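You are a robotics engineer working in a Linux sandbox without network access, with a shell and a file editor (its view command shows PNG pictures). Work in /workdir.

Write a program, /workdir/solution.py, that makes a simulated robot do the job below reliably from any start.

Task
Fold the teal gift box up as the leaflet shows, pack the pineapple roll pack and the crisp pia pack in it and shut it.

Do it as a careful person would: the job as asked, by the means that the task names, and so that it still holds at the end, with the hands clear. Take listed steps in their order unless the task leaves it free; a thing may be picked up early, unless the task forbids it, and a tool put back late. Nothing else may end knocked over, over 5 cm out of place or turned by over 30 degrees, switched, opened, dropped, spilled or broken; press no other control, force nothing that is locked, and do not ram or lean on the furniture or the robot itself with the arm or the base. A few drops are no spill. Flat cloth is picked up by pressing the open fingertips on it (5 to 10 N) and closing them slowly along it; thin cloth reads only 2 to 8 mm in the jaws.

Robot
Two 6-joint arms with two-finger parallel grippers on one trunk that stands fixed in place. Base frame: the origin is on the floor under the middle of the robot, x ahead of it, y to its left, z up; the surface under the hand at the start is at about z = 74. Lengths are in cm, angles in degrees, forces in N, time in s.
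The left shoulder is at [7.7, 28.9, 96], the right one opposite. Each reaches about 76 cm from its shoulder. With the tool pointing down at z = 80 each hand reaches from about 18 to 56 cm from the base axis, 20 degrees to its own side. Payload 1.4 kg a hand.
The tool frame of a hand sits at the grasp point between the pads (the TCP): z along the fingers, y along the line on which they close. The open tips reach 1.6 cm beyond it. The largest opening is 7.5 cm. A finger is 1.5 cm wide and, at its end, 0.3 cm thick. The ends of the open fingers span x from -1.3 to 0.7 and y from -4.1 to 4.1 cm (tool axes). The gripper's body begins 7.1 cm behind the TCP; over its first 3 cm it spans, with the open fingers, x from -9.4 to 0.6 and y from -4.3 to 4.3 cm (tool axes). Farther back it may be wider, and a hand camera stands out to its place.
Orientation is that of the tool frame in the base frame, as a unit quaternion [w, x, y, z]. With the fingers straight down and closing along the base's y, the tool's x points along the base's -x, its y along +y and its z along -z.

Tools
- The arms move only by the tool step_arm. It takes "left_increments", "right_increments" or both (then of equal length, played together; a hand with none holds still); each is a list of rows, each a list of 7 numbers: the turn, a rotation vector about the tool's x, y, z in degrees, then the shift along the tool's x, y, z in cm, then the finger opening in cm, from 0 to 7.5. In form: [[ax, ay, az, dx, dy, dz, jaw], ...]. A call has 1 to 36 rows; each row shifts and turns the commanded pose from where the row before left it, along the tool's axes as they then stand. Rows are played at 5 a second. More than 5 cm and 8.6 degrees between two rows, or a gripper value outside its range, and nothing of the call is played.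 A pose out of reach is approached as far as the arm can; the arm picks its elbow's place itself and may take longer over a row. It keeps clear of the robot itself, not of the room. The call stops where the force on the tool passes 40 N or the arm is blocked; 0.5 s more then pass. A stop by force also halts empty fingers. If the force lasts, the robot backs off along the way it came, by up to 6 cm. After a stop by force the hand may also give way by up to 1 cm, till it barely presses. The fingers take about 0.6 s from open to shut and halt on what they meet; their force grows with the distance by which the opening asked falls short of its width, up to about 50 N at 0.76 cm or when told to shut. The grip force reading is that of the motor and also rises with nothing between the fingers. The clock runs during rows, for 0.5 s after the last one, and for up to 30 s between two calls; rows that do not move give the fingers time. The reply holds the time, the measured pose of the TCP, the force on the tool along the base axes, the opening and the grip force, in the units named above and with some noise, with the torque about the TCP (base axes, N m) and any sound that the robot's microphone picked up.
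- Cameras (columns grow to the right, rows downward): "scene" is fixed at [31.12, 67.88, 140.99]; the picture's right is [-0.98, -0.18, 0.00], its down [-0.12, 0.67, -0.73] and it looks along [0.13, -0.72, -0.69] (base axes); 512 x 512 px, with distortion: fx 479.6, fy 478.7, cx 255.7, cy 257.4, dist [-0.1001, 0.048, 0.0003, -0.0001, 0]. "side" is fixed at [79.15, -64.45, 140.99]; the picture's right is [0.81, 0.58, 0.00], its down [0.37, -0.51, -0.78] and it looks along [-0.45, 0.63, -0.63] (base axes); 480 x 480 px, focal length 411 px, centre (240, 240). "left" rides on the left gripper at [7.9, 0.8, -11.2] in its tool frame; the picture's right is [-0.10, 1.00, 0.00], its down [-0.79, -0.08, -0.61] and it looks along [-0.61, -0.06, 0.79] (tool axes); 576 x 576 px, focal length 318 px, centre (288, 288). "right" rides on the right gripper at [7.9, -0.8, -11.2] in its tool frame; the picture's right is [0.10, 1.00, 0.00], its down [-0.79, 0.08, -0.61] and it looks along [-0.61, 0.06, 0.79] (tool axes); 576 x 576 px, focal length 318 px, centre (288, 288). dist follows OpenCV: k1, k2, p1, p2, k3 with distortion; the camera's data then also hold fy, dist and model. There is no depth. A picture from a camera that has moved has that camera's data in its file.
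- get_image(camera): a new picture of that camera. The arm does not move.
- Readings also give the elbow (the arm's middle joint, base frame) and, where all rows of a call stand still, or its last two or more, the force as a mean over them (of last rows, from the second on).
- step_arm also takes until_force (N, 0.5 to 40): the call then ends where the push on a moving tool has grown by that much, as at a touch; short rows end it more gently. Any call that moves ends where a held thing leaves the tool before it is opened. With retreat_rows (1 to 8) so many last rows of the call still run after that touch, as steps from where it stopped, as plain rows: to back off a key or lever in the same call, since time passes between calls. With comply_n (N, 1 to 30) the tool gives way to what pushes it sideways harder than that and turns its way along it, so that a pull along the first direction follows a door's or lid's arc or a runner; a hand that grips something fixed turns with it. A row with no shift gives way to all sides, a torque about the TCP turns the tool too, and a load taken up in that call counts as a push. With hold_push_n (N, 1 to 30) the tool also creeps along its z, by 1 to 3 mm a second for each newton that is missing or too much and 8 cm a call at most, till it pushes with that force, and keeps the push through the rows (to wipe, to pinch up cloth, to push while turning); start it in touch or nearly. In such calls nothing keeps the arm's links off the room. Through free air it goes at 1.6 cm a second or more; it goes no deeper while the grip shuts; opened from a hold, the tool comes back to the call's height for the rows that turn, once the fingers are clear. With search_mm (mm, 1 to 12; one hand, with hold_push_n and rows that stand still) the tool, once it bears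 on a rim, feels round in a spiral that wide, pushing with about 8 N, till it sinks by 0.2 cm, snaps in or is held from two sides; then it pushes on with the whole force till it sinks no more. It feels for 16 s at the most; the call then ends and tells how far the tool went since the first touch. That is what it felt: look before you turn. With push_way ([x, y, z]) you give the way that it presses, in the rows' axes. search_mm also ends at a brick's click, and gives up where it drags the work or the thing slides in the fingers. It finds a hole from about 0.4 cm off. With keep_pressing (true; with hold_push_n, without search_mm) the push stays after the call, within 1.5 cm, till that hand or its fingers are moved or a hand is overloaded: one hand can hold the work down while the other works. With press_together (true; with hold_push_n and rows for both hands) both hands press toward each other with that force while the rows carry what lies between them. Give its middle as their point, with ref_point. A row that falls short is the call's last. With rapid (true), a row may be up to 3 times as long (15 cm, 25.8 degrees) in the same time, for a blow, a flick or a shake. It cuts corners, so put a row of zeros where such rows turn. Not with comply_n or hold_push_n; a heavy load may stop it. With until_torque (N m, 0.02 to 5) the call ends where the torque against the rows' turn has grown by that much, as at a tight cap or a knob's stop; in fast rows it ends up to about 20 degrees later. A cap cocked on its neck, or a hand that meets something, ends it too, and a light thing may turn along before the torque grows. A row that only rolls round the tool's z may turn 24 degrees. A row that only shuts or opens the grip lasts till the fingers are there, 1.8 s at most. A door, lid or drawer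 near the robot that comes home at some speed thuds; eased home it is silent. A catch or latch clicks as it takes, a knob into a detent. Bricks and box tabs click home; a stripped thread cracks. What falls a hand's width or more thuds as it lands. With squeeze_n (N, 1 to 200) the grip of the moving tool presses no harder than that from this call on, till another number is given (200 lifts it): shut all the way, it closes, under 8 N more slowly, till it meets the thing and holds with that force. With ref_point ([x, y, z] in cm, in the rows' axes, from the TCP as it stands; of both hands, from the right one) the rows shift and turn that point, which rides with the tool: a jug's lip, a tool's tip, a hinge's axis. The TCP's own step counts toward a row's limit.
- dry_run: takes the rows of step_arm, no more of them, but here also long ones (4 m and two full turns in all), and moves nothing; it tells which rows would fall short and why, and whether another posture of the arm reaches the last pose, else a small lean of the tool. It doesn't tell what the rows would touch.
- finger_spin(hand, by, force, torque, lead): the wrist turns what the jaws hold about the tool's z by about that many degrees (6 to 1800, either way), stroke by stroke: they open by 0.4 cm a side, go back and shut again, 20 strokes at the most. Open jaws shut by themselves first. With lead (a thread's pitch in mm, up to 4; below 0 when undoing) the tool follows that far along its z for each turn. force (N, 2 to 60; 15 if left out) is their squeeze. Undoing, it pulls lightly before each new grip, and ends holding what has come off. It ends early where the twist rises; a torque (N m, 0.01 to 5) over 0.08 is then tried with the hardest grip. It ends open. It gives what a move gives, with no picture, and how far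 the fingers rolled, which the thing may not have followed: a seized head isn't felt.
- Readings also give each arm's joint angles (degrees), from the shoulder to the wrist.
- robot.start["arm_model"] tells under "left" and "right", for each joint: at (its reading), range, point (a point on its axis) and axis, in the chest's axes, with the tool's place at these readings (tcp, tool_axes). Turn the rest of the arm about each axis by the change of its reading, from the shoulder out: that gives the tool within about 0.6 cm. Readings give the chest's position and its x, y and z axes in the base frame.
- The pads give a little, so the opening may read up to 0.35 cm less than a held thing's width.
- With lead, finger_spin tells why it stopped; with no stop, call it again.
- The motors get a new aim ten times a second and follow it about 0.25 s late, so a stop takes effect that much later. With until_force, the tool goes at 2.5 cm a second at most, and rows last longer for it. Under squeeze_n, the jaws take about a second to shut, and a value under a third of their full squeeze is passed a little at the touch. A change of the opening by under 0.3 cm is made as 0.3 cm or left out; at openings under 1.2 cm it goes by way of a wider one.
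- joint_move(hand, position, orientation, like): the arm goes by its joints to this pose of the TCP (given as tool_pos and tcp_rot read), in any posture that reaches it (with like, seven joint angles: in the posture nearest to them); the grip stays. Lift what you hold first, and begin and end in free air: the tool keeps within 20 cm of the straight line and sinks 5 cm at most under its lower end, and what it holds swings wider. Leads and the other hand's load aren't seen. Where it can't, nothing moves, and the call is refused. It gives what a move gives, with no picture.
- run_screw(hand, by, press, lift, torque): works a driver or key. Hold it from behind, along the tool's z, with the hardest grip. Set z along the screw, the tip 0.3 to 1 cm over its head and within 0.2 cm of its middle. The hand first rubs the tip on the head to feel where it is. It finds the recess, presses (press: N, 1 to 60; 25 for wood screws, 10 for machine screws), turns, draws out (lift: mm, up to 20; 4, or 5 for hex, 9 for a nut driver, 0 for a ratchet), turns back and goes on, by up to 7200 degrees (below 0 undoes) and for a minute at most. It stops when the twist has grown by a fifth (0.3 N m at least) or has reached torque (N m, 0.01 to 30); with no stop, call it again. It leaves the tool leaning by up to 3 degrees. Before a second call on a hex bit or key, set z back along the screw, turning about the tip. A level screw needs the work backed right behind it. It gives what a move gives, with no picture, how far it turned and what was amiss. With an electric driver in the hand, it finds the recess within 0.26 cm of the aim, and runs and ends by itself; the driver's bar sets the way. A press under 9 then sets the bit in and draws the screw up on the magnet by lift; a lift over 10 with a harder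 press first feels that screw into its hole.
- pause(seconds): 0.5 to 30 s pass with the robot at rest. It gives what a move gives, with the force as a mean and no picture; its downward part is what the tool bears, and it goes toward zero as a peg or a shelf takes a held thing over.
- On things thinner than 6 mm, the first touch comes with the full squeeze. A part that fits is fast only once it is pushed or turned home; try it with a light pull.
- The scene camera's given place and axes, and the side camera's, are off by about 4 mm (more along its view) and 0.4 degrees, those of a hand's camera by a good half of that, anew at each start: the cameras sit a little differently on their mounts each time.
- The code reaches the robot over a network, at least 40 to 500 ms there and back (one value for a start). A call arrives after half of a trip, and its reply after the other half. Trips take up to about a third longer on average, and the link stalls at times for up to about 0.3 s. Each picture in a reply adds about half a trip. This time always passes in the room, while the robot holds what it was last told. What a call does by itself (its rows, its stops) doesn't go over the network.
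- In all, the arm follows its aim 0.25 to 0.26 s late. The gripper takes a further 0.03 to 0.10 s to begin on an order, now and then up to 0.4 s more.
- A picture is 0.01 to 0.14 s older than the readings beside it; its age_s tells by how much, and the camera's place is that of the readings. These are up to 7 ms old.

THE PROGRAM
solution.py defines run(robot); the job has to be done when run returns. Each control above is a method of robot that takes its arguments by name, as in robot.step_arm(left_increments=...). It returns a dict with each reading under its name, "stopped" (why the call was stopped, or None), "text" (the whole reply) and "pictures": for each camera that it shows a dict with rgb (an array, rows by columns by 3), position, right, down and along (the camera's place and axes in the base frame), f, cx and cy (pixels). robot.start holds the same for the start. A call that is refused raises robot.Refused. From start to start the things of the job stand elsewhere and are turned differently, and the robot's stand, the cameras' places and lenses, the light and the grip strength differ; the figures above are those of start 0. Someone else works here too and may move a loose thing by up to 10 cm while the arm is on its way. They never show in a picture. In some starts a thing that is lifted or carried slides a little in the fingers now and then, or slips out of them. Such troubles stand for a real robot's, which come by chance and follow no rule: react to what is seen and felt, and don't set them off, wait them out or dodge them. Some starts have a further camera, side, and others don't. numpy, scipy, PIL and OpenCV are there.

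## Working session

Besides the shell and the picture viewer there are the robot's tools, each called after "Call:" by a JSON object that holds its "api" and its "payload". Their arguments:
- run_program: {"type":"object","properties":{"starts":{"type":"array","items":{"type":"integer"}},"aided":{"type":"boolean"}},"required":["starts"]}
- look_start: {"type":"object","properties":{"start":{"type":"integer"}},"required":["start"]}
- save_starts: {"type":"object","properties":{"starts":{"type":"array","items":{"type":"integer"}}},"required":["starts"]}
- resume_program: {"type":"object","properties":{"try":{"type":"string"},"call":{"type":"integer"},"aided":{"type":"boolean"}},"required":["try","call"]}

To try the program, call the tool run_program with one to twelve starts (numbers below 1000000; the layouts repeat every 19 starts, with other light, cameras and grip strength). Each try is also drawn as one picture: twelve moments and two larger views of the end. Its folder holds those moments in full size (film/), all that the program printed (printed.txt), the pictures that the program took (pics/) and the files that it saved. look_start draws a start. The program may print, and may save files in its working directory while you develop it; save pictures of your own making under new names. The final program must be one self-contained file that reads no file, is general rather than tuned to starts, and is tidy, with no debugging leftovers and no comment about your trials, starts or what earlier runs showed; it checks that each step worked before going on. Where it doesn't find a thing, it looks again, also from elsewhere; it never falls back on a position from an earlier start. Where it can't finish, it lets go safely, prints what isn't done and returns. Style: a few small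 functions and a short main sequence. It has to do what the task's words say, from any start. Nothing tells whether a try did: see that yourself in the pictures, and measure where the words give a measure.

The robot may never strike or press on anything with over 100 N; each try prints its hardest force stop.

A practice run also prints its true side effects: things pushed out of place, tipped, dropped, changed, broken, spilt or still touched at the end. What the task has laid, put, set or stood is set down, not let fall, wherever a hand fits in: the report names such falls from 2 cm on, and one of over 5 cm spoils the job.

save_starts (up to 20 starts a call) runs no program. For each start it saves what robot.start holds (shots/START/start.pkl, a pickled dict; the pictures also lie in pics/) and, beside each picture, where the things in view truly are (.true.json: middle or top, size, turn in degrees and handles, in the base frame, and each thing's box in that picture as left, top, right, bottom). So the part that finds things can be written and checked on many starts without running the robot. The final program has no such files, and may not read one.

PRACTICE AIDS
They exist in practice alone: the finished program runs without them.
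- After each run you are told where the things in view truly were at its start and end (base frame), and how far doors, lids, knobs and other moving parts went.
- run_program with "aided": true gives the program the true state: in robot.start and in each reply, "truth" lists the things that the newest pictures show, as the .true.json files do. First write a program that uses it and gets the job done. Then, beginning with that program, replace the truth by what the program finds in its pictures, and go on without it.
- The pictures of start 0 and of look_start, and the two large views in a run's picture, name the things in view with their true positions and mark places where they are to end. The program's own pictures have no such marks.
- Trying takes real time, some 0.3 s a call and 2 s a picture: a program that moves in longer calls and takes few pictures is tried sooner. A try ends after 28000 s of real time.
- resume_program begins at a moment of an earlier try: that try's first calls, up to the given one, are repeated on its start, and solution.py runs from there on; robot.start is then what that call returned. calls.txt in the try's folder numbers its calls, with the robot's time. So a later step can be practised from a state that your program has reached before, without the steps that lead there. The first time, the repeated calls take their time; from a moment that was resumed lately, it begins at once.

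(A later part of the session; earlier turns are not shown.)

```bash
cd /workdir && cat dev/steps.py
```

```text
from model import *
UP=lambda h: frame(origin=(0,0,h))
def rest_pose(H): return frame(attitude(-H.sign*20,10),(30,H.sign*30,TABLE+21))
def withdraw(H):
    H.move(UP(max(TABLE+16-H.goal[2,3],0))@H.goal, rest_pose(H), step=4, slack=6)
def shift_blank(b,goal):
    def peg(H,box,y,z): return hand_at(apply(box,(12.3+.4*(y-9),H.sign*y,z)),attitude(-H.sign*90,30,H.sign*40))
    play({H:H.plan(peg(H,b.box,11,7),peg(H,b.box,11,1.2),jaw=0) for H in b.hands})
    play({H:H.plan(peg(H,b.box,11,.1),step=.5,push=-3*EZ) for H in b.hands})
    print([b.err(H) for H in b.hands])
    d,a=gap(b.box,goal); n=int(max(d/1.,a/3))+2
    play({H:H.plan(peg(H,b.box,8.7,.1),*[peg(H,blend(b.box,goal,s),8.7,.1) for s in np.arange(1,n+1)/n],push=-3*EZ) for H in b.hands})
    print([b.err(H) for H in b.hands])
    for H in b.hands: H.settle(.3,2)
    print([b.err(H) for H in b.hands])
    play({H:H.plan(peg(H,goal,10.5,.3),peg(H,goal,10.5,7)) for H in b.hands})
def pry(b,H,edge,out,heading,pitch=15,top=38,F=22):
    out=np.array([*out,0.]); s=np.sign(turn(EZ,heading)@EY@out); foot=np.array([*edge,.3])+out*(.7-OPEN)
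    def at(z,lift,width=OPEN): return b.box@hand_at(foot+z*EZ,attitude(heading,pitch,s*lift),-s*width/2)
    H.move(at(6,-1.5),at(1.2,-1.5),jaw=OPEN,squeeze_n=200); H.settle()
    H.move(at(.1,-1.5),at(0,-1.5),push=[-3*EZ,-F*EZ],step=.5); e=b.err(H)
    H.move(at(0,1.5,6.8),push=-F*EZ,jaw=0,swing=.5,squeeze_n=4); w=H.width
    H.move(at(0,top,6.7),push=-F*EZ,swing=3,squeeze_n=8); b.state('pry err %s w %.2f %.2f'%(e,w,H.width))
    H.move(at(.2,top,6.6),at(2,top),at(8,top/2),jaw=OPEN,squeeze_n=200)
def hold(b,H,point,rotation,force=20,jaw=OPEN,tilt=(0,0)):
    at=lambda z:b.box@hand_at((*point,z),rotation)
    H.move(at(7),at(1.3),jaw=jaw); H.move(at(.4),at(.2),push=[-3*EZ,(*tilt,-force)],step=.5)
def release(H,up=7): H.move(UP(.3)@H.goal,UP(up)@H.goal)
def crease(length,angle): return .022*length*min(angle,.37*angle+8.2)
def sweep(b,H,hinge,out,width,length,rotation,end,r=None,pre=11):
    """hinge on the table"""
    r=r or width-1.2; out=np.array([*out,0.]); o=np.array([*hinge,.15]); Rb=b.box[:3,:3]
    def along(a): return np.cos(np.radians(a))*out+np.sin(np.radians(a))*EZ
    def at(a,r): return b.box@hand_at(o+r*along(a)-.55*along(a+90),rotation)
    low=lambda r,z:b.box@hand_at(o+r*out+(z-.15)*EZ,rotation)
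    H.move(low(width+1.2,7),low(width+1.2,1.2),jaw=0); H.move(low(width+1,.3),step=.5); H.settle()
    H.move(low(r,.3),step=.5); b.state('under %s'%b.err(H))
    A=np.linspace(15,end,15)
    H.move(*[at(a,r) for a in A],push=[Rb@along(a+90)*crease(length,a)/r for a in A]); b.state('swept %s'%b.err(H))
    H.settle(); b.state('settled %s'%b.err(H))
    return at
def lid_frame(wall,lid):
    """lid frame in box frame: origin at lid hinge, x along the lid"""
    return frame(turn(EY,-wall),(5.85,0,.15))@frame(turn(EY,-lid),(6.1,0,0))
def back_at(b,w,d,y,pitch=0,lean=55,off=.55): return b.box@hand_at(apply(lid_frame(w,0),(d,y,-off)),attitude(0,pitch,-lean))
def back_force(b,w,d,side=0): return b.box[:3,:3]@(turn(EY,-w)@EZ*(crease(16,w)+9*np.cos(np.radians(w)))/(6.1+d)-side*EY)
def back_wall1(b):
    L,R=b.hands
    def at(w,y,d=3.8,off=.25,lid=0): return b.box@hand_at(apply(lid_frame(w,lid),(d,y,-off)),attitude(0,max(10-w/5,0),-55))
    hold(b,R,(-2.2,-4),attitude(75,30),15,jaw=6.5); b.see('held')
    L.move(UP(7)@at(0,13.2,4.3,-.15),UP(1)@at(0,13.2,4.3,-.15),jaw=0); L.move(at(0,13,4.3,-.25),step=.5); L.settle()
    L.move(at(0,11,4.3,-.25),at(0,9.8,4.3,-1),at(0,8.5,4,-.7),at(0,7.2,3.8,-.3),push=-2*EY,step=.5); b.state('under %s'%b.err(L))
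    for W in ([8,15,22],[32,42,55],[68,80,92]):
        L.move(*[at(w,6.8,lid=w/7) for w in W],push=[back_force(b,w,3.8,2) for w in W],step=1); b.state('%s %s'%(W[-1],b.err(L)))
    L.settle(.6,1); b.state('settled %s %s'%(b.err(L),L.trim))
    L.move(at(75,6.8),at(55,7),at(38,7.3),at(36,10,3.8,1),at(36,14,3.8,1)); b.see('back')
    release(R)
def bulldoze(b,H,goal):
    at=lambda box,x,z:box@hand_at((x,0,z),attitude(0,25))
    H.move(at(b.box,3,7),at(b.box,4.5,1.5),jaw=OPEN); H.move(at(b.box,4.8,.4),step=.5,push=-2*EZ)
    H.move(at(b.box,6,.4),at(goal,6,.4),step=1,push=[(1,0,-2),(2,0,-2)]); H.settle(.4,1); b.see('pushed %s'%b.err(H))
    H.move(at(goal,6,1),at(goal,6,2),at(goal,4,8),step=1); b.see()
def back_wall2(b):
    L,R=b.hands; at=lambda *a:back_at(b,*a)
    hold(b,R,(-4.2,-4.6),attitude(-42,2,54),12,jaw=0,tilt=(2,2)); b.see('held %s'%b.where(R))
    L.move(at(38,3,14,5,55,3),at(38,2.5,4.8,5,55,3))
    for way in ([(48,2.5,3),(60,2.5,0),(72,2.3,0),(85,2,0),(100,1.3,0)],[(115,.3,0),(130,-.5,0),(143,-.7,0)]):
        L.move(*[at(w,d,4.8,p,52) for w,d,p in way],push=[back_force(b,w,d) for w,d,p in way]); b.state('%s %s'%(way[-1][0],b.err(L)))
    L.settle(.2); b.state('settled %s %s'%(b.err(L),L.trim)); b.snap('side')
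    L.move(*[at(w,0,4.8,0,52) for w in (125,105,85,70)],at(65,1,4.8,0,52,2.5),at(65,2,14,0,52,2.5)); b.see('done')
    R.move(UP(.3)@R.goal,UP(6)@R.goal); b.see('free',snap=True)
def front_wall(b,end=143,y=-2):
    L,R=b.hands; Rb=b.box[:3,:3]
    along=lambda a:turn(EY,a)@-EX
    def pose(p,lean,pitch=25): return b.box@hand_at(p,attitude(90,pitch,-lean),1.2)
    def at(a,r,off=.1): return pose((-5.85,y,.15)+r*along(a)-off*along(a+90),np.interp(a,(30,90,140),(19,32,46)),np.interp(a,(60,120),(25,40)))
    def rep(t): b.look('right'); b.state('%s %s %s'%(t,b.where(R,1.2),R.force))
    R.move(pose((-13,y,7),17),pose((-13,y,1.5),17),jaw=2.4)
    hold(b,L,(2.8,1.3),attitude(-75,42),13,jaw=0)
    R.move(pose((-12.8,y,.4),17),step=.5); R.settle(.3,1); rep('down')
    for A in ([3,10,20,30],[40,50,60,70],[80,90,100,110],np.linspace(120,end,4)):
        R.move(*[at(a,4.8) for a in A],step=1,push=[Rb@(along(a+90)*crease(16,a)/np.interp(a,(50,90),(6,4.8))-along(a)*np.interp(a,(50,90),(1.5,0))) for a in A]); rep(A[-1])
    R.settle(.2); b.see('settled %s'%b.err(R),snap=True)
    R.move(*[at(a,4.8) for a in (125,105,90,75)],at(68,5.5,.5),UP(6)@at(68,5.5,.5)); b.see('done',snap=True)
def ear_grip(wall,H,u=3.5,v=3.2,slant=58):
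    """tool pose on the flat blank"""
    up,out=(EX if wall=='back' else -EX),H.sign*EY; c,s=np.cos(np.radians(slant)),np.sin(np.radians(slant))
    z,x=-c*up-s*out,c*out-s*up
    return hand_at((5.85+u)*up+(8+v)*out+.15*EZ,np.c_[x,np.cross(z,x),z])
def twist_wall(b,H,wall,start,end=157,squeeze=30,bend=12,first=None,leave=85,dwell=20,**grip):
    box=b.box; n=f'{H.side} {wall} ear'; G=ear_grip(wall,H,**grip); first=first or start; start=max(start,27)
    def at(w,back=0,sink=0):
        e=np.interp(w,(first,90,157),(bend,0,-22))
        return UP(-sink)@box@panel_pose(n,{wall:w,n:e})@frame(origin=(0,H.sign*back,0))@G
    def near(back): return hand_at(apply(box@panel_pose(n,{wall:start})@frame(origin=(0,H.sign*back,0))@G,TIP),at(first)[:3,:3])
    H.move(UP(4)@at(75,6),UP(2)@near(3.5),jaw=2.6); H.move(near(3.5),step=1); H.settle(.2,2); H.move(near(0),step=1); H.settle(.3,1)
    H.grip(0,squeeze); b.see('pinched %.2f'%H.width)
    H.move(*[at(w,0,.2) for w in np.linspace(first,end,14)],push=-3*EZ,slack=1); H.settle(.2,1)
    b.robot.pause(seconds=dwell); b.see('settled %s %s'%(b.err(H),np.round(gap(H.true_pose(),H.goal),1)))
    bend=0; H.move(*[at(w,0,.2) for w in np.linspace(end,leave,8)[1:]],push=-EZ,slack=1)
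    H.move(at(leave),jaw=2.6,rest=3); H.move(at(leave,4),UP(5)@at(leave,6)); b.see('free')
def carry(b,H,wall,goal,slant=53):
    c,s=np.cos(np.radians(slant)),np.sin(np.radians(slant)); out=H.sign*EY; z,x=-c*EX-s*out,c*out-s*EX
    at=lambda box,y,off=0,w=wall:box@panel_pose('lid',{'back':w})@hand_at((17.2,H.sign*y,.15+off),np.c_[x,np.cross(z,x),z])
    H.move(at(b.box,14,1),jaw=6,slack=3); H.move(at(b.box,5.5,1),at(b.box,5.5),step=1.5,slack=3); H.settle(.3,1); b.see('around')
    H.grip(0,40); b.see('pinched %.2f'%H.width,snap=True)
    H.move(at(goal,5.5,0,88),step=1); H.settle(.2,2); b.see('carried')
    H.grip(5); H.move(at(goal,14,0,85),slack=3); b.see('free')
def lid_grip(H,box,wall,y=5.5,off=0,slant=63):
    c,s=np.cos(np.radians(slant)),np.sin(np.radians(slant)); out=H.sign*EY; z,x=-c*EX-s*out,c*out-s*EX
    return box@panel_pose('lid',{'back':wall})@hand_at((17.2,H.sign*y,.15+off),np.c_[x,np.cross(z,x),z])
def hold_lid(b,H,wall,force=5,to=88):
    at=lambda *a:lid_grip(H,b.box,*a); wall=max(wall,74)
    H.move(at(wall,14,.5),jaw=6,slack=3,squeeze_n=200); H.move(at(wall,5.5,.3),at(wall),step=1.5,slack=3); H.settle(.3,1)
    H.grip(0,50); H.move(UP(-.1)@at(to),push=-force*EZ,step=.5); H.settle(.4,1); b.see('held %.2f %s'%(H.width,b.err(H)))
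def free_lid(b,H):
    H.move(H.goal,rest=2); H.grip(5); H.move(frame(origin=8.5*H.sign*b.box[:3,1])@H.goal,slack=3)
EAR_WAY={'back':[(8.8,13.1,2.6,90,57,0),(5.6,13.1,2.6,90,57,0),(3.3,12.2,2.6,85,55,5),(2.1,10.4,2.7,75,52,5),(1.9,8.2,2.7,65,50,5),(2.3,6.3,2.5,55,50,5),(3.4,5,2.2,45,50,5)],
 'front':[(-9,12.8,1.3,90,48,22),(-5.6,12.8,1.3,90,48,22),(-3.8,12.1,1.8,90,48,18),(-2.6,10.5,2.6,90,50,10),(-2.3,8.3,2.9,90,50,3),(-2.8,6.3,2.7,90,50,0),(-3.9,4.9,2.3,90,50,0)]}
def fold_ear(b,H,wall):
    s=H.sign; way=EAR_WAY[wall]; d=1 if wall=='back' else -1
    def at(x,y,z,heading,pitch,lean): return b.box@hand_at((x,s*y,z),attitude(-s*heading,pitch,s*lean))
    H.move(at(way[0][0],17,7,*way[0][3:]),at(*way[0]),jaw=0,squeeze_n=200); H.settle(.3,1)
    E=np.radians([0,10,35,60,90,120,150]); P=[crease(5.5,np.degrees(e))/4.3*np.array([-d*np.cos(e),-s*np.sin(e),0]) for e in E]
    H.move(*[at(*w) for w in way[:5]],push=P[:5],step=1); b.see('ear 90 %s'%b.err(H))
    H.move(*[at(*w) for w in way[5:]],push=P[5:],step=1); H.settle(.2,2); b.see('over %s'%b.err(H))
    H.move(*[at(*w) for w in way[5:2:-1]],at(d*1.5,12,9,80,45,0),step=1); b.see('out')
def nudge_front(b,H):
    s=H.sign; at=lambda x,z:b.box@hand_at((x,s*5,z),attitude(-s*90,35,s*12))
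    H.move(at(-10.5,10),at(-10,4),jaw=0); H.move(at(-6.6,4),step=1,push=EX); H.settle(.3,1); b.see('nudged %s'%b.err(H))
    H.move(at(-8.5,4.2),at(-9,10),step=.8); b.see()
def side_wall(b,H,G):
    s=H.sign
    def at(y,z,lean,jaw):
        deep=np.interp(z,(1.5,4.6),(1,0))*(y<9)
        return b.box@hand_at((-2.1+.8*deep,s*y,z),attitude(0,np.interp(y,(14,19.5),(36-5*deep,20)),-s*lean),-s*jaw/2)
    def go(way,**k): H.move(*[at(*w[:4]) for w in way],jaw=[w[3] for w in way],push=[(0,-s*w[4],w[5]) for w in way],**k)
    H.move(at(22.3,7,45,0),at(22.3,.9,45,0),jaw=0,squeeze_n=200); H.settle(.2,2)
    H.move(at(21.3,.55,45,0),at(19.6,.55,45,0),at(19,1.2,45,0),step=.7)
    go([(18.6,3,45,0,.3,.5),(17.8,5.2,45,0,.5,.6),(16.2,7.6,42,3,.7,.5),(13.8,9.3,38,6,.8,.2),(11.3,10.3,36,6,.9,0),(8.6,10.6,35,6.5,1,-.4),(6.3,10.3,33,6.5,1,-.7),(4.5,9.5,32,6.5,.8,-1.1)],step=1); b.see('90 %s'%b.err(H))
    G.move(UP(-.1)@lid_grip(G,b.box,90),push=-5*EZ,step=.5); G.settle(.3,1); b.see('square %s'%b.err(G))
    go([(3.6,8.2,28,6.5,.5,-1.6),(3.3,6.7,24,6.2,0,-2.2),(3.7,4.6,13,5.2,0,-2),(5,2.6,4,3.8,0,-1.5),(5.7,1.6,0,3,0,-1)],step=.7); H.settle(.3,1); b.see('250 %s'%b.err(H))
    H.heard=''
    for squeeze in (28,38,50):
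        H.move(at(7.8,1.5,0,0),jaw=0,squeeze_n=squeeze,rest=5); w=H.width
        H.move(at(7.9,1.4,-14,0),push=-8*EZ,swing=2.5,rest=3); b.see('squeezed %.2f %.2f'%(w,H.width))
        if H.heard.count('click')>1: break
    H.move(at(7.9,1.5,0,0),jaw=2.5,rest=2); H.move(UP(8)@H.goal); b.see('free')
def pack(b,H,name,level,squeeze=4):
    s=H.sign; b.see(cam=H.side); t=next(t for t in b.truth if name in t['name']); h=(t['yaw']-s*10+90)%180-90+s*10
    at=lambda z:frame(turn(EZ,h),(*t['centre'][:2],TABLE))@hand_at((-1.4,0,z),attitude(0,31))
    H.move(at(9),at(3.5),jaw=OPEN,squeeze_n=200); H.settle(.2,2); H.move(at(.45),step=1.5); H.settle(.3,1)
    H.grip(0,squeeze,7); w=H.width; f=b.last[H.side+'_gripper_force']; b.snap(H.side)
    put=lambda x,y,z:b.box@hand_at((x-1.4,s*y,z),attitude(0,31))
    H.move(at(3),at(11),put(-3,16,11),put(-3,0,10),put(.2,0,8),step=2.5); H.settle(.2,2); b.see('above %.2f %.2f %s %s'%(w,H.width,f,H.force))
    H.move(put(.2,0,level+1.5),step=1.5); H.move(put(.4,0,level+.4),step=.5,push=-EZ); b.see('down %s'%b.err(H))
    H.grip(6.4); H.move(put(.4,0,7),put(-3,0,11),put(-3,16,13)); withdraw(H); b.look('side'); print([(t['centre'],t['yaw'],t['tilt']) for t in b.truth if 'pack' in t['name']])
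def tuck_grip(H,box,k=0,lid=1,r=1.5,off=0,slant=50):
    c,s=np.cos(np.radians(slant)),np.sin(np.radians(slant)); out=H.sign*EY; z,x=-c*EX-s*out,c*out-s*EX
    return box@panel_pose('tuck',{'back':89,'lid':lid,'tuck':k})@hand_at((23.4+r,H.sign*4.3,.15+off),np.c_[x,np.cross(z,x),z])
def hold_tuck(b,H):
    at=lambda **k:tuck_grip(H,b.box,**k)
    H.move(frame(origin=(-6,H.sign*13,0))@at(r=2),frame(origin=7*H.sign*b.box[:3,1])@at(r=2),jaw=5,squeeze_n=200,slack=2); H.move(at(),step=1.5); H.settle(.3,1)
    H.grip(0,50); H.move(UP(-.1)@at(),push=-4*EZ); b.see('held %.2f %s'%(H.width,b.err(H)))
def free_tuck(b,H):
    H.move(H.goal,rest=2); H.grip(4); H.move(frame(origin=7*H.sign*b.box[:3,1]+2*EZ)@H.goal,frame(origin=(-6,H.sign*14,2))@H.goal,rest_pose(H),slack=3)
WING_WAY=[(8.6,11.1,90,0),(5.6,11.1,90,0),(3.7,10.6,85,5),(2.6,9.3,75,5),(2.4,7.4,65,5),(2.7,5.6,55,5),(3.3,4.7,50,5),(4.15,4.1,45,5)]
def fold_wing(b,H,dwell=15):
    s=H.sign; way=WING_WAY
    def at(x,y,heading,lean): return b.box@hand_at((x,s*y,11.8),attitude(-s*heading,57,s*lean))
    H.move(at(3,17,90,0),at(8.6,15.5,90,0),at(*way[0]),jaw=0,squeeze_n=200); H.settle(.3,1)
    E=np.radians([0,10,35,60,90,120,138,155]); P=[crease(10.7,np.degrees(e))/4*np.array([-np.cos(e),-s*np.sin(e),0]) for e in E]
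    H.move(*[at(*w) for w in way[:5]],push=P[:5],step=1); H.settle(.3,1); b.see('wing 90 %s'%b.err(H))
    H.move(*[at(*w) for w in way[5:]],push=P[5:],step=1); H.settle(.2,2); b.robot.pause(seconds=dwell); b.see('over %s'%b.err(H))
    H.move(*[at(*w) for w in way[6:3:-1]],at(-.5,8,70,5),at(-1,15,80,0),step=1); b.see('out')
def tuck_point(lid,k,y,r=3.2,off=.4): return apply(panel_pose('tuck',{'back':89.5,'lid':lid,'tuck':k}),(23.4+r,y,.15-off))
def tuck_force(lid,k):
    p=tuck_point(lid,k,0); J=np.degrees(np.array([tuck_point(lid+1,k,0)-p,tuck_point(lid,k+1,0)-p]))
    return np.linalg.pinv(J)@(crease(14.4,max(lid,0))-4*np.sin(np.radians(lid+9)),crease(13.4,k))
def bend_tuck(b,G,H):
    s=H.sign; rot=attitude(-s*72,54,s*17); box=b.box; r=3.3
    at=lambda lid,k,off=.2,jaw=2.7:box@hand_at(tuck_point(lid,k,s*2.4,r,off),rot,s*jaw/2)
    normal=lambda a:box[:3,:3]@turn(EY,-a)@-EX
    force=lambda lid,k:crease(13.4,k+15)/r*normal(lid+k)
    _=lambda lid,off=.4,y=2.5:box@hand_at(apply(panel_pose('lid',{'back':90,'lid':lid}),(17.5,-s*y,.15-off)),attitude(s*89,56,s*np.interp(lid,(10,60),(16,10))))
    H.move(frame(origin=(-3,s*17,3))@at(0,85),slack=3)
    G.move(*[frame(origin=(-1.2*k/85,0,-.1))@tuck_grip(G,box,k,-2) for k in np.linspace(10,84,8)],push=-3*EZ,slack=2); G.settle(.3,1); b.see('bent %s'%b.err(G)); box=b.box
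    H.move(frame(origin=(0,s*7,3))@at(-1,84,.2,4.5),at(-1,84,2.2,4.5),jaw=4.5,squeeze_n=200); H.settle(.2,2)
    H.move(at(-1,86,.2,4.5),step=.7); H.move(at(-1,90,.2,4.5),at(-1,94,.2),jaw=[4.5,2.7],push=force(0,90),step=.5); b.see('touch %s'%b.err(H))
    G.move(G.goal,jaw=1.2,rest=3)
    G.move(UP(.4)@G.goal@frame(origin=(0,0,-5)),frame(origin=-s*8*box[:3,1]+3*EZ)@G.goal@frame(origin=(0,0,-5)),slack=7); b.see('let go %s'%b.err(H)); box=b.box
def close_lid(b,G,H):
    s=H.sign; rot=attitude(-s*76,56,s*19); r=3.5
    at=lambda lid,k,off=.2,jaw=2.7:b.box@hand_at(tuck_point(lid,k,s*.3,r,off),rot,s*jaw/2)
    normal=lambda a:b.box[:3,:3]@turn(EY,-a)@-EX
    force=lambda lid,k:crease(10,k)/r*normal(lid+k)
    back=lambda lid,off=.4,y=.3:b.box@hand_at(apply(panel_pose('lid',{'back':90.5,'lid':lid}),(19,-s*y,.15-off)),attitude(s*89,58,s*np.interp(lid,(10,60),(14,11))))
    press=lambda lid:(crease(25,lid)+2)/7*normal(lid)
    way=[(0,96),(3,104)]; H.move(*[at(*w) for w in way],push=[force(*w) for w in way],step=.8); H.settle(.2,1)
    G.move(UP(3)@back(7,0,17),back(0,1.8,11),back(0,1.6),jaw=0,slack=6); G.settle(.2,1); b.see('behind %s %s'%(b.err(H),b.err(G)))
    G.move(back(5),step=.5,push=press(5))
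    for way in [(9,107),(14,108)],[(20,109),(26,110)],[(32,111),(38,112)],[(43,113),(48,114)],[(52,114),(56,114)],[(60,114),(64,113)]:
        play({H:sum((H.plan(at(*w),push=force(*w),step=9,rest=1) for w in way),[]),G:sum((G.plan(back(w[0]),push=press(w[0]),step=9,rest=1) for w in way),[])})
        G.settle(.3,1); H.settle(.3,1); b.see('%s %s %s'%(way[-1],b.err(H),b.err(G)))
    G.move(back(72),push=press(72),step=.5); G.settle(.3,1); b.see('72 %s'%b.err(G),snap=True)
    H.move(at(64,112,1.2),at(64,112,2.5),UP(7)@at(64,112,2.5),step=.7); b.see('released'); withdraw(H)
    G.move(back(80),back(90),push=[-6*EZ,-9*EZ],step=.5); G.settle(.2,2); b.robot.pause(seconds=10); b.see('pressed %s'%b.err(G),snap=True)
    G.move(back(90,1),back(90,8)); withdraw(G); b.see('end',snap=True); b.robot.pause(seconds=20); b.see('later')
```

```bash
cd /workdir && cat dev/h.py && cat dev/vis0.py
```

```text
import sys,glob,copy,pickle,os; sys.path.insert(0,'/workdir/dev')
from core import *
np.set_printoptions(precision=2,suppress=True,linewidth=200)
CAL0={'left':[-0.95,-0.21,1.9,-7.2,-2.07,-0.49,-2.21,-0.16,0.4],'right':[-0.45,-0.13,0.87,1.48,-0.58,2.97,0.82,-0.31,-0.23]}
SHORT={'front wall':'F','back wall':'B','left front ear':'LFe','right front ear':'RFe','left back ear':'LBe','right back ear':'RBe','left outer wall':'LO','left wall top':'LT','left inner wall':'LI','right outer wall':'RO','right wall top':'RT','right inner wall':'RI','lid':'lid','left lid wing':'LW','right lid wing':'RW','tuck flap':'tk'}
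KEYS=('sent','aim','goal','drag','trim','push','jaw','error')
class Spy:
    def __init__(s,robot,dev): s._r=robot; s._d=dev; s.start=robot.start; s.Refused=robot.Refused
    def __getattr__(s,n):
        f=getattr(s._r,n)
        def g(**k):
            r=f(**k); s._d.after(n,k,r); return r
        return g
class Dev:
    quiet=()
    def __init__(s,robot,start=0,parent=None):
        s.robot=Spy(robot,s); m=pickle.load(open(f'/workdir/shots/{start}/start.pkl','rb'))['arm_model']
        s.L,s.R=(Hand(s.robot,h,m[h]) for h in('left','right')); s.hands=[s.L,s.R]; s.states={}; s.n=0; s.npic=0; s.truth=robot.start.get('truth'); s.ang={}
        s.out=open('log.txt','a'); s.clock=robot.start['clock']; s.box=None
        for H in s.hands: H.error=np.array(CAL0[H.side]); H.rebase()
        if parent:
            st=pickle.load(open(glob.glob(f'/workdir/runs/{parent}*/state.pkl')[0],'rb')); k=min(st,key=lambda k:abs(k-s.clock)); print('resume',k,s.clock)
            for H in s.hands: H.__dict__.update(copy.deepcopy(st[k][H.side]))
            s.box=st[k]['box']; s.ang=dict(st[k].get('ang',{})); s.n=st[k]['n']; s.states={a:v for a,v in st.items() if a<=k}
        else: s.upd()
    def after(s,n,k,r):
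        s.n+=1
        if r.get('truth') is not None: s.truth=r['truth']
        if n=='step_arm':
            s.last=r
            for H in s.hands: H.read(r)
            s.clock=r['clock']; s.states[s.clock]={H.side:copy.deepcopy({k:getattr(H,k) for k in KEYS}) for H in s.hands}; s.states[s.clock].update(box=s.box,n=s.n,ang=dict(s.ang))
            pickle.dump(s.states,open('state.pkl','wb'))
            snd=[l for l in r['text'].split('\n') if 'sound' in l or 'click' in l or 'heard' in l]
            if snd: print(s.n,snd)
            print(s.n,r['clock'],[(r[h+'_contact_force'],r[h+'_width'],s.where(H).round(1).tolist(),np.round(gap(H.sent,H.reading),1).tolist()) for h,H in zip(('left','right'),s.hands)],[h[0] for h in k if 'incr' in h],file=s.out,flush=True)
    def upd(s):
        for t in s.truth or []:
            if t['name']=='teal gift box': s.box=frame(turn(EZ,t['yaw']+90),[*t['centre'][:2],74]); return
        for t in s.truth or []:
            if t['name'][14:] in('back wall','front wall'):
                d=1 if 'back' in t['name'] else -1; Rb=turn(EZ,np.degrees(np.arctan2(d*t['axis'][0],-d*t['axis'][1]))); s.box=frame(Rb,np.array([*t['pivot'][:2],74])-d*5.85*Rb[:,0]); return
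    def look(s,cam): return s.robot.get_image(camera=cam)['pictures'][cam]
    def see(s,tag='',cam='side',snap=False):
        p=s.look(cam); s.upd(); s.state(tag)
        if snap: s.keep(p,cam)
    def state(s,tag=''):
        a={}; bx=s.box is not None and (s.box[:2,3].round(1).tolist(),round(np.degrees(np.arctan2(s.box[1,0],s.box[0,0]))))
        for t in s.truth or []:
            n=t['name'][14:]
            if n in SHORT: a[SHORT[n]]=t['now']
            if t['name']=='teal gift box': bx=(t['centre'],t['yaw']+90,t['tilt'])
        s.ang.update(a); print(f"#{s.n} {tag} {bx} "+' '.join(f'{k}={a[k]:.0f}' for k in SHORT.values() if k in a and abs(a[k])>1.5 and k not in s.quiet))
    def keep(s,p,c):
        s.npic+=1; pickle.dump((p,s.box,{H.side:(H.true_pose(),H.reading,H.jaw) for H in s.hands},s.truth),open(f'snap{s.npic:02d}_{c}.pkl','wb'))
    def snap(s,*cams):
        for c in cams or ('scene','side'): s.keep(s.look(c),c)
    def where(s,H,aside=0): return apply(np.linalg.inv(s.box),H.tip(aside))
    def err(s,H): return H.tip()-apply(H.goal,TIP)
import numpy as np, cv2
from scipy.spatial.transform import Rotation as Rot
from scipy.ndimage import map_coordinates
HALF=[(-10.85,0),(-10.95,.5),(-11.3,.9),(-11.85,1.0),(-11.85,8.0),(-11.65,8.05),(-11.55,10.7),(-10.0,13.4),(-6.2,13.4),(-6.15,13.4),
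 (-5.85,13.5),(-5.85,14.35),(-5.4,14.4),(-5.25,20.9),(5.25,20.9),(5.4,14.4),(5.85,14.35),(5.85,13.5),(6.15,13.4),(6.2,13.4),(10.0,13.4),(11.55,10.7),(11.65,8.05),(11.95,7.3),
 (12.6,8.8),(13.5,10.0),(15.0,11.3),(16.8,12.35),(20.6,12.35),(22.7,7.25),(23.4,7.2),(23.45,6.7),(26.8,6.7),(27.9,6.4),(28.55,5.6),(28.8,4.7),(28.8,0)]
def outline(half=HALF):
    return np.array(list(half)+[(x,-y) for x,y in half[-2:0:-1]],float)
def samples(poly,step=.5,minlen=.9):
    P=[];N=[];I=[]
    for i,(a,b) in enumerate(zip(poly,np.roll(poly,-1,0))):
        L=np.linalg.norm(b-a)
        if L<minlen: continue
        t=(b-a)/L
        for s in np.linspace(.35,L-.35,max(1,int(L/step))) if L>1.2 else [L/2]:
            P.append(a+t*s);N.append([-t[1],t[0]]);I.append(i)
    return np.array(P),np.array(N),np.array(I)
def campose(c):
    T=np.eye(4); U,_,V=np.linalg.svd(np.array([c['right'],c['down'],c['along']]).T); T[:3,:3]=U@V; T[:3,3]=c['position']; return T
def pix(c,Q):
    z=np.maximum(Q[...,2],1e-3); x=Q[...,0]/z; y=Q[...,1]/z
    if 'dist' in c:
        k1,k2,p1,p2,k3=c['dist']; r2=np.minimum(x*x+y*y,1); k=1+k1*r2+k2*r2**2+k3*r2**3
        x,y=x*k+2*p1*x*y+p2*(r2+2*x*x), y*k+p1*(r2+2*y*y)+2*p2*x*y
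    return np.stack([c['f']*x+c['cx']-.5,c.get('fy',c['f'])*y+c['cy']-.5],-1)
def app(T,P): return P@T[:3,:3].T+T[:3,3]
def expm(v):
    T=np.eye(4); T[:3,:3]=Rot.from_rotvec(v[:3]).as_matrix(); T[:3,3]=v[3:]; return T
def feats(c):
    im=cv2.GaussianBlur(c['rgb'].astype(np.float32),(0,0),.6)
    s=im.sum(2)+15
    return (im[...,1]+im[...,2]-2*im[...,0])/s, s/3
def edges(c,F,uv,n,reach):
    ts=np.arange(-reach-3,reach+3.01,.5)
    q=uv[:,None]+n[:,None]*ts[None,:,None]
    teal=map_coordinates(F[0],[q[...,1],q[...,0]],order=1,cval=np.nan)
    br=map_coordinates(F[1],[q[...,1],q[...,0]],order=1,cval=np.nan)
    off=np.full(len(uv),np.nan)
    for i in range(len(uv)):
        t=teal[i]; ok=(t[:-12]>.2)&(t[12:]<-.04)&(br[i,12:]>br[i,:-12]*.9)
        if not ok.any(): continue
        g=np.where(ok,t[:-12]-t[12:]-0.002*np.abs(ts[6:-6]),-1); k=np.nanargmax(g)
        seg=t[k:k+13]; mid=seg[0]*.45+seg[-1]*.55; j=np.argmax(seg<mid)
        off[i]=ts[k+j-1]+.5*(seg[j-1]-mid)/(seg[j-1]-seg[j])
    return off
def fit(c,T,P3,N3,sched=(40,25,15,8,4,3,3),sig=(.05,1.5)):
    """T: box->camera"""
    F=feats(c); T0=T.copy(); x=np.zeros(6)
    for reach in sched:
        T=T0@expm(x); uv=pix(c,app(T,P3)); t=pix(c,app(T,P3+.01*np.cross([0,0,1],N3)))-uv; n=np.c_[t[:,1],-t[:,0]]; n/=np.linalg.norm(n,axis=1)[:,None]
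        n*=np.sign((n*(pix(c,app(T,P3+.01*N3))-uv)).sum(1))[:,None]
        off=edges(c,F,uv,n,reach); ok=np.isfinite(off); tgt=uv+n*np.nan_to_num(off)[:,None]
        if ok.sum()<10: return None,0,None,None
        for it in range(4):
            res=lambda x:((pix(c,app(T0@expm(x),P3))-tgt)*n).sum(1)[ok]
            r=res(x); J=np.array([(res(x+1e-5*e)-r)/1e-5 for e in np.eye(6)]).T
            w=1/(1+(r/(reach/4))**2)/(reach/4)**2; Pr=np.diag([1/sig[0]**2]*3+[1/sig[1]**2]*3)
            x=x-np.linalg.solve(J.T@(w[:,None]*J)+Pr,J.T@(w*r)+Pr@x)
    T=T0@expm(x); full=np.full(len(P3),np.nan); full[ok]=-res(x)
    sc=np.abs(((pix(c,app(T,P3+.01*N3))-pix(c,app(T,P3)))*n).sum(1))*100
    return T,ok.sum(),full,sc
```

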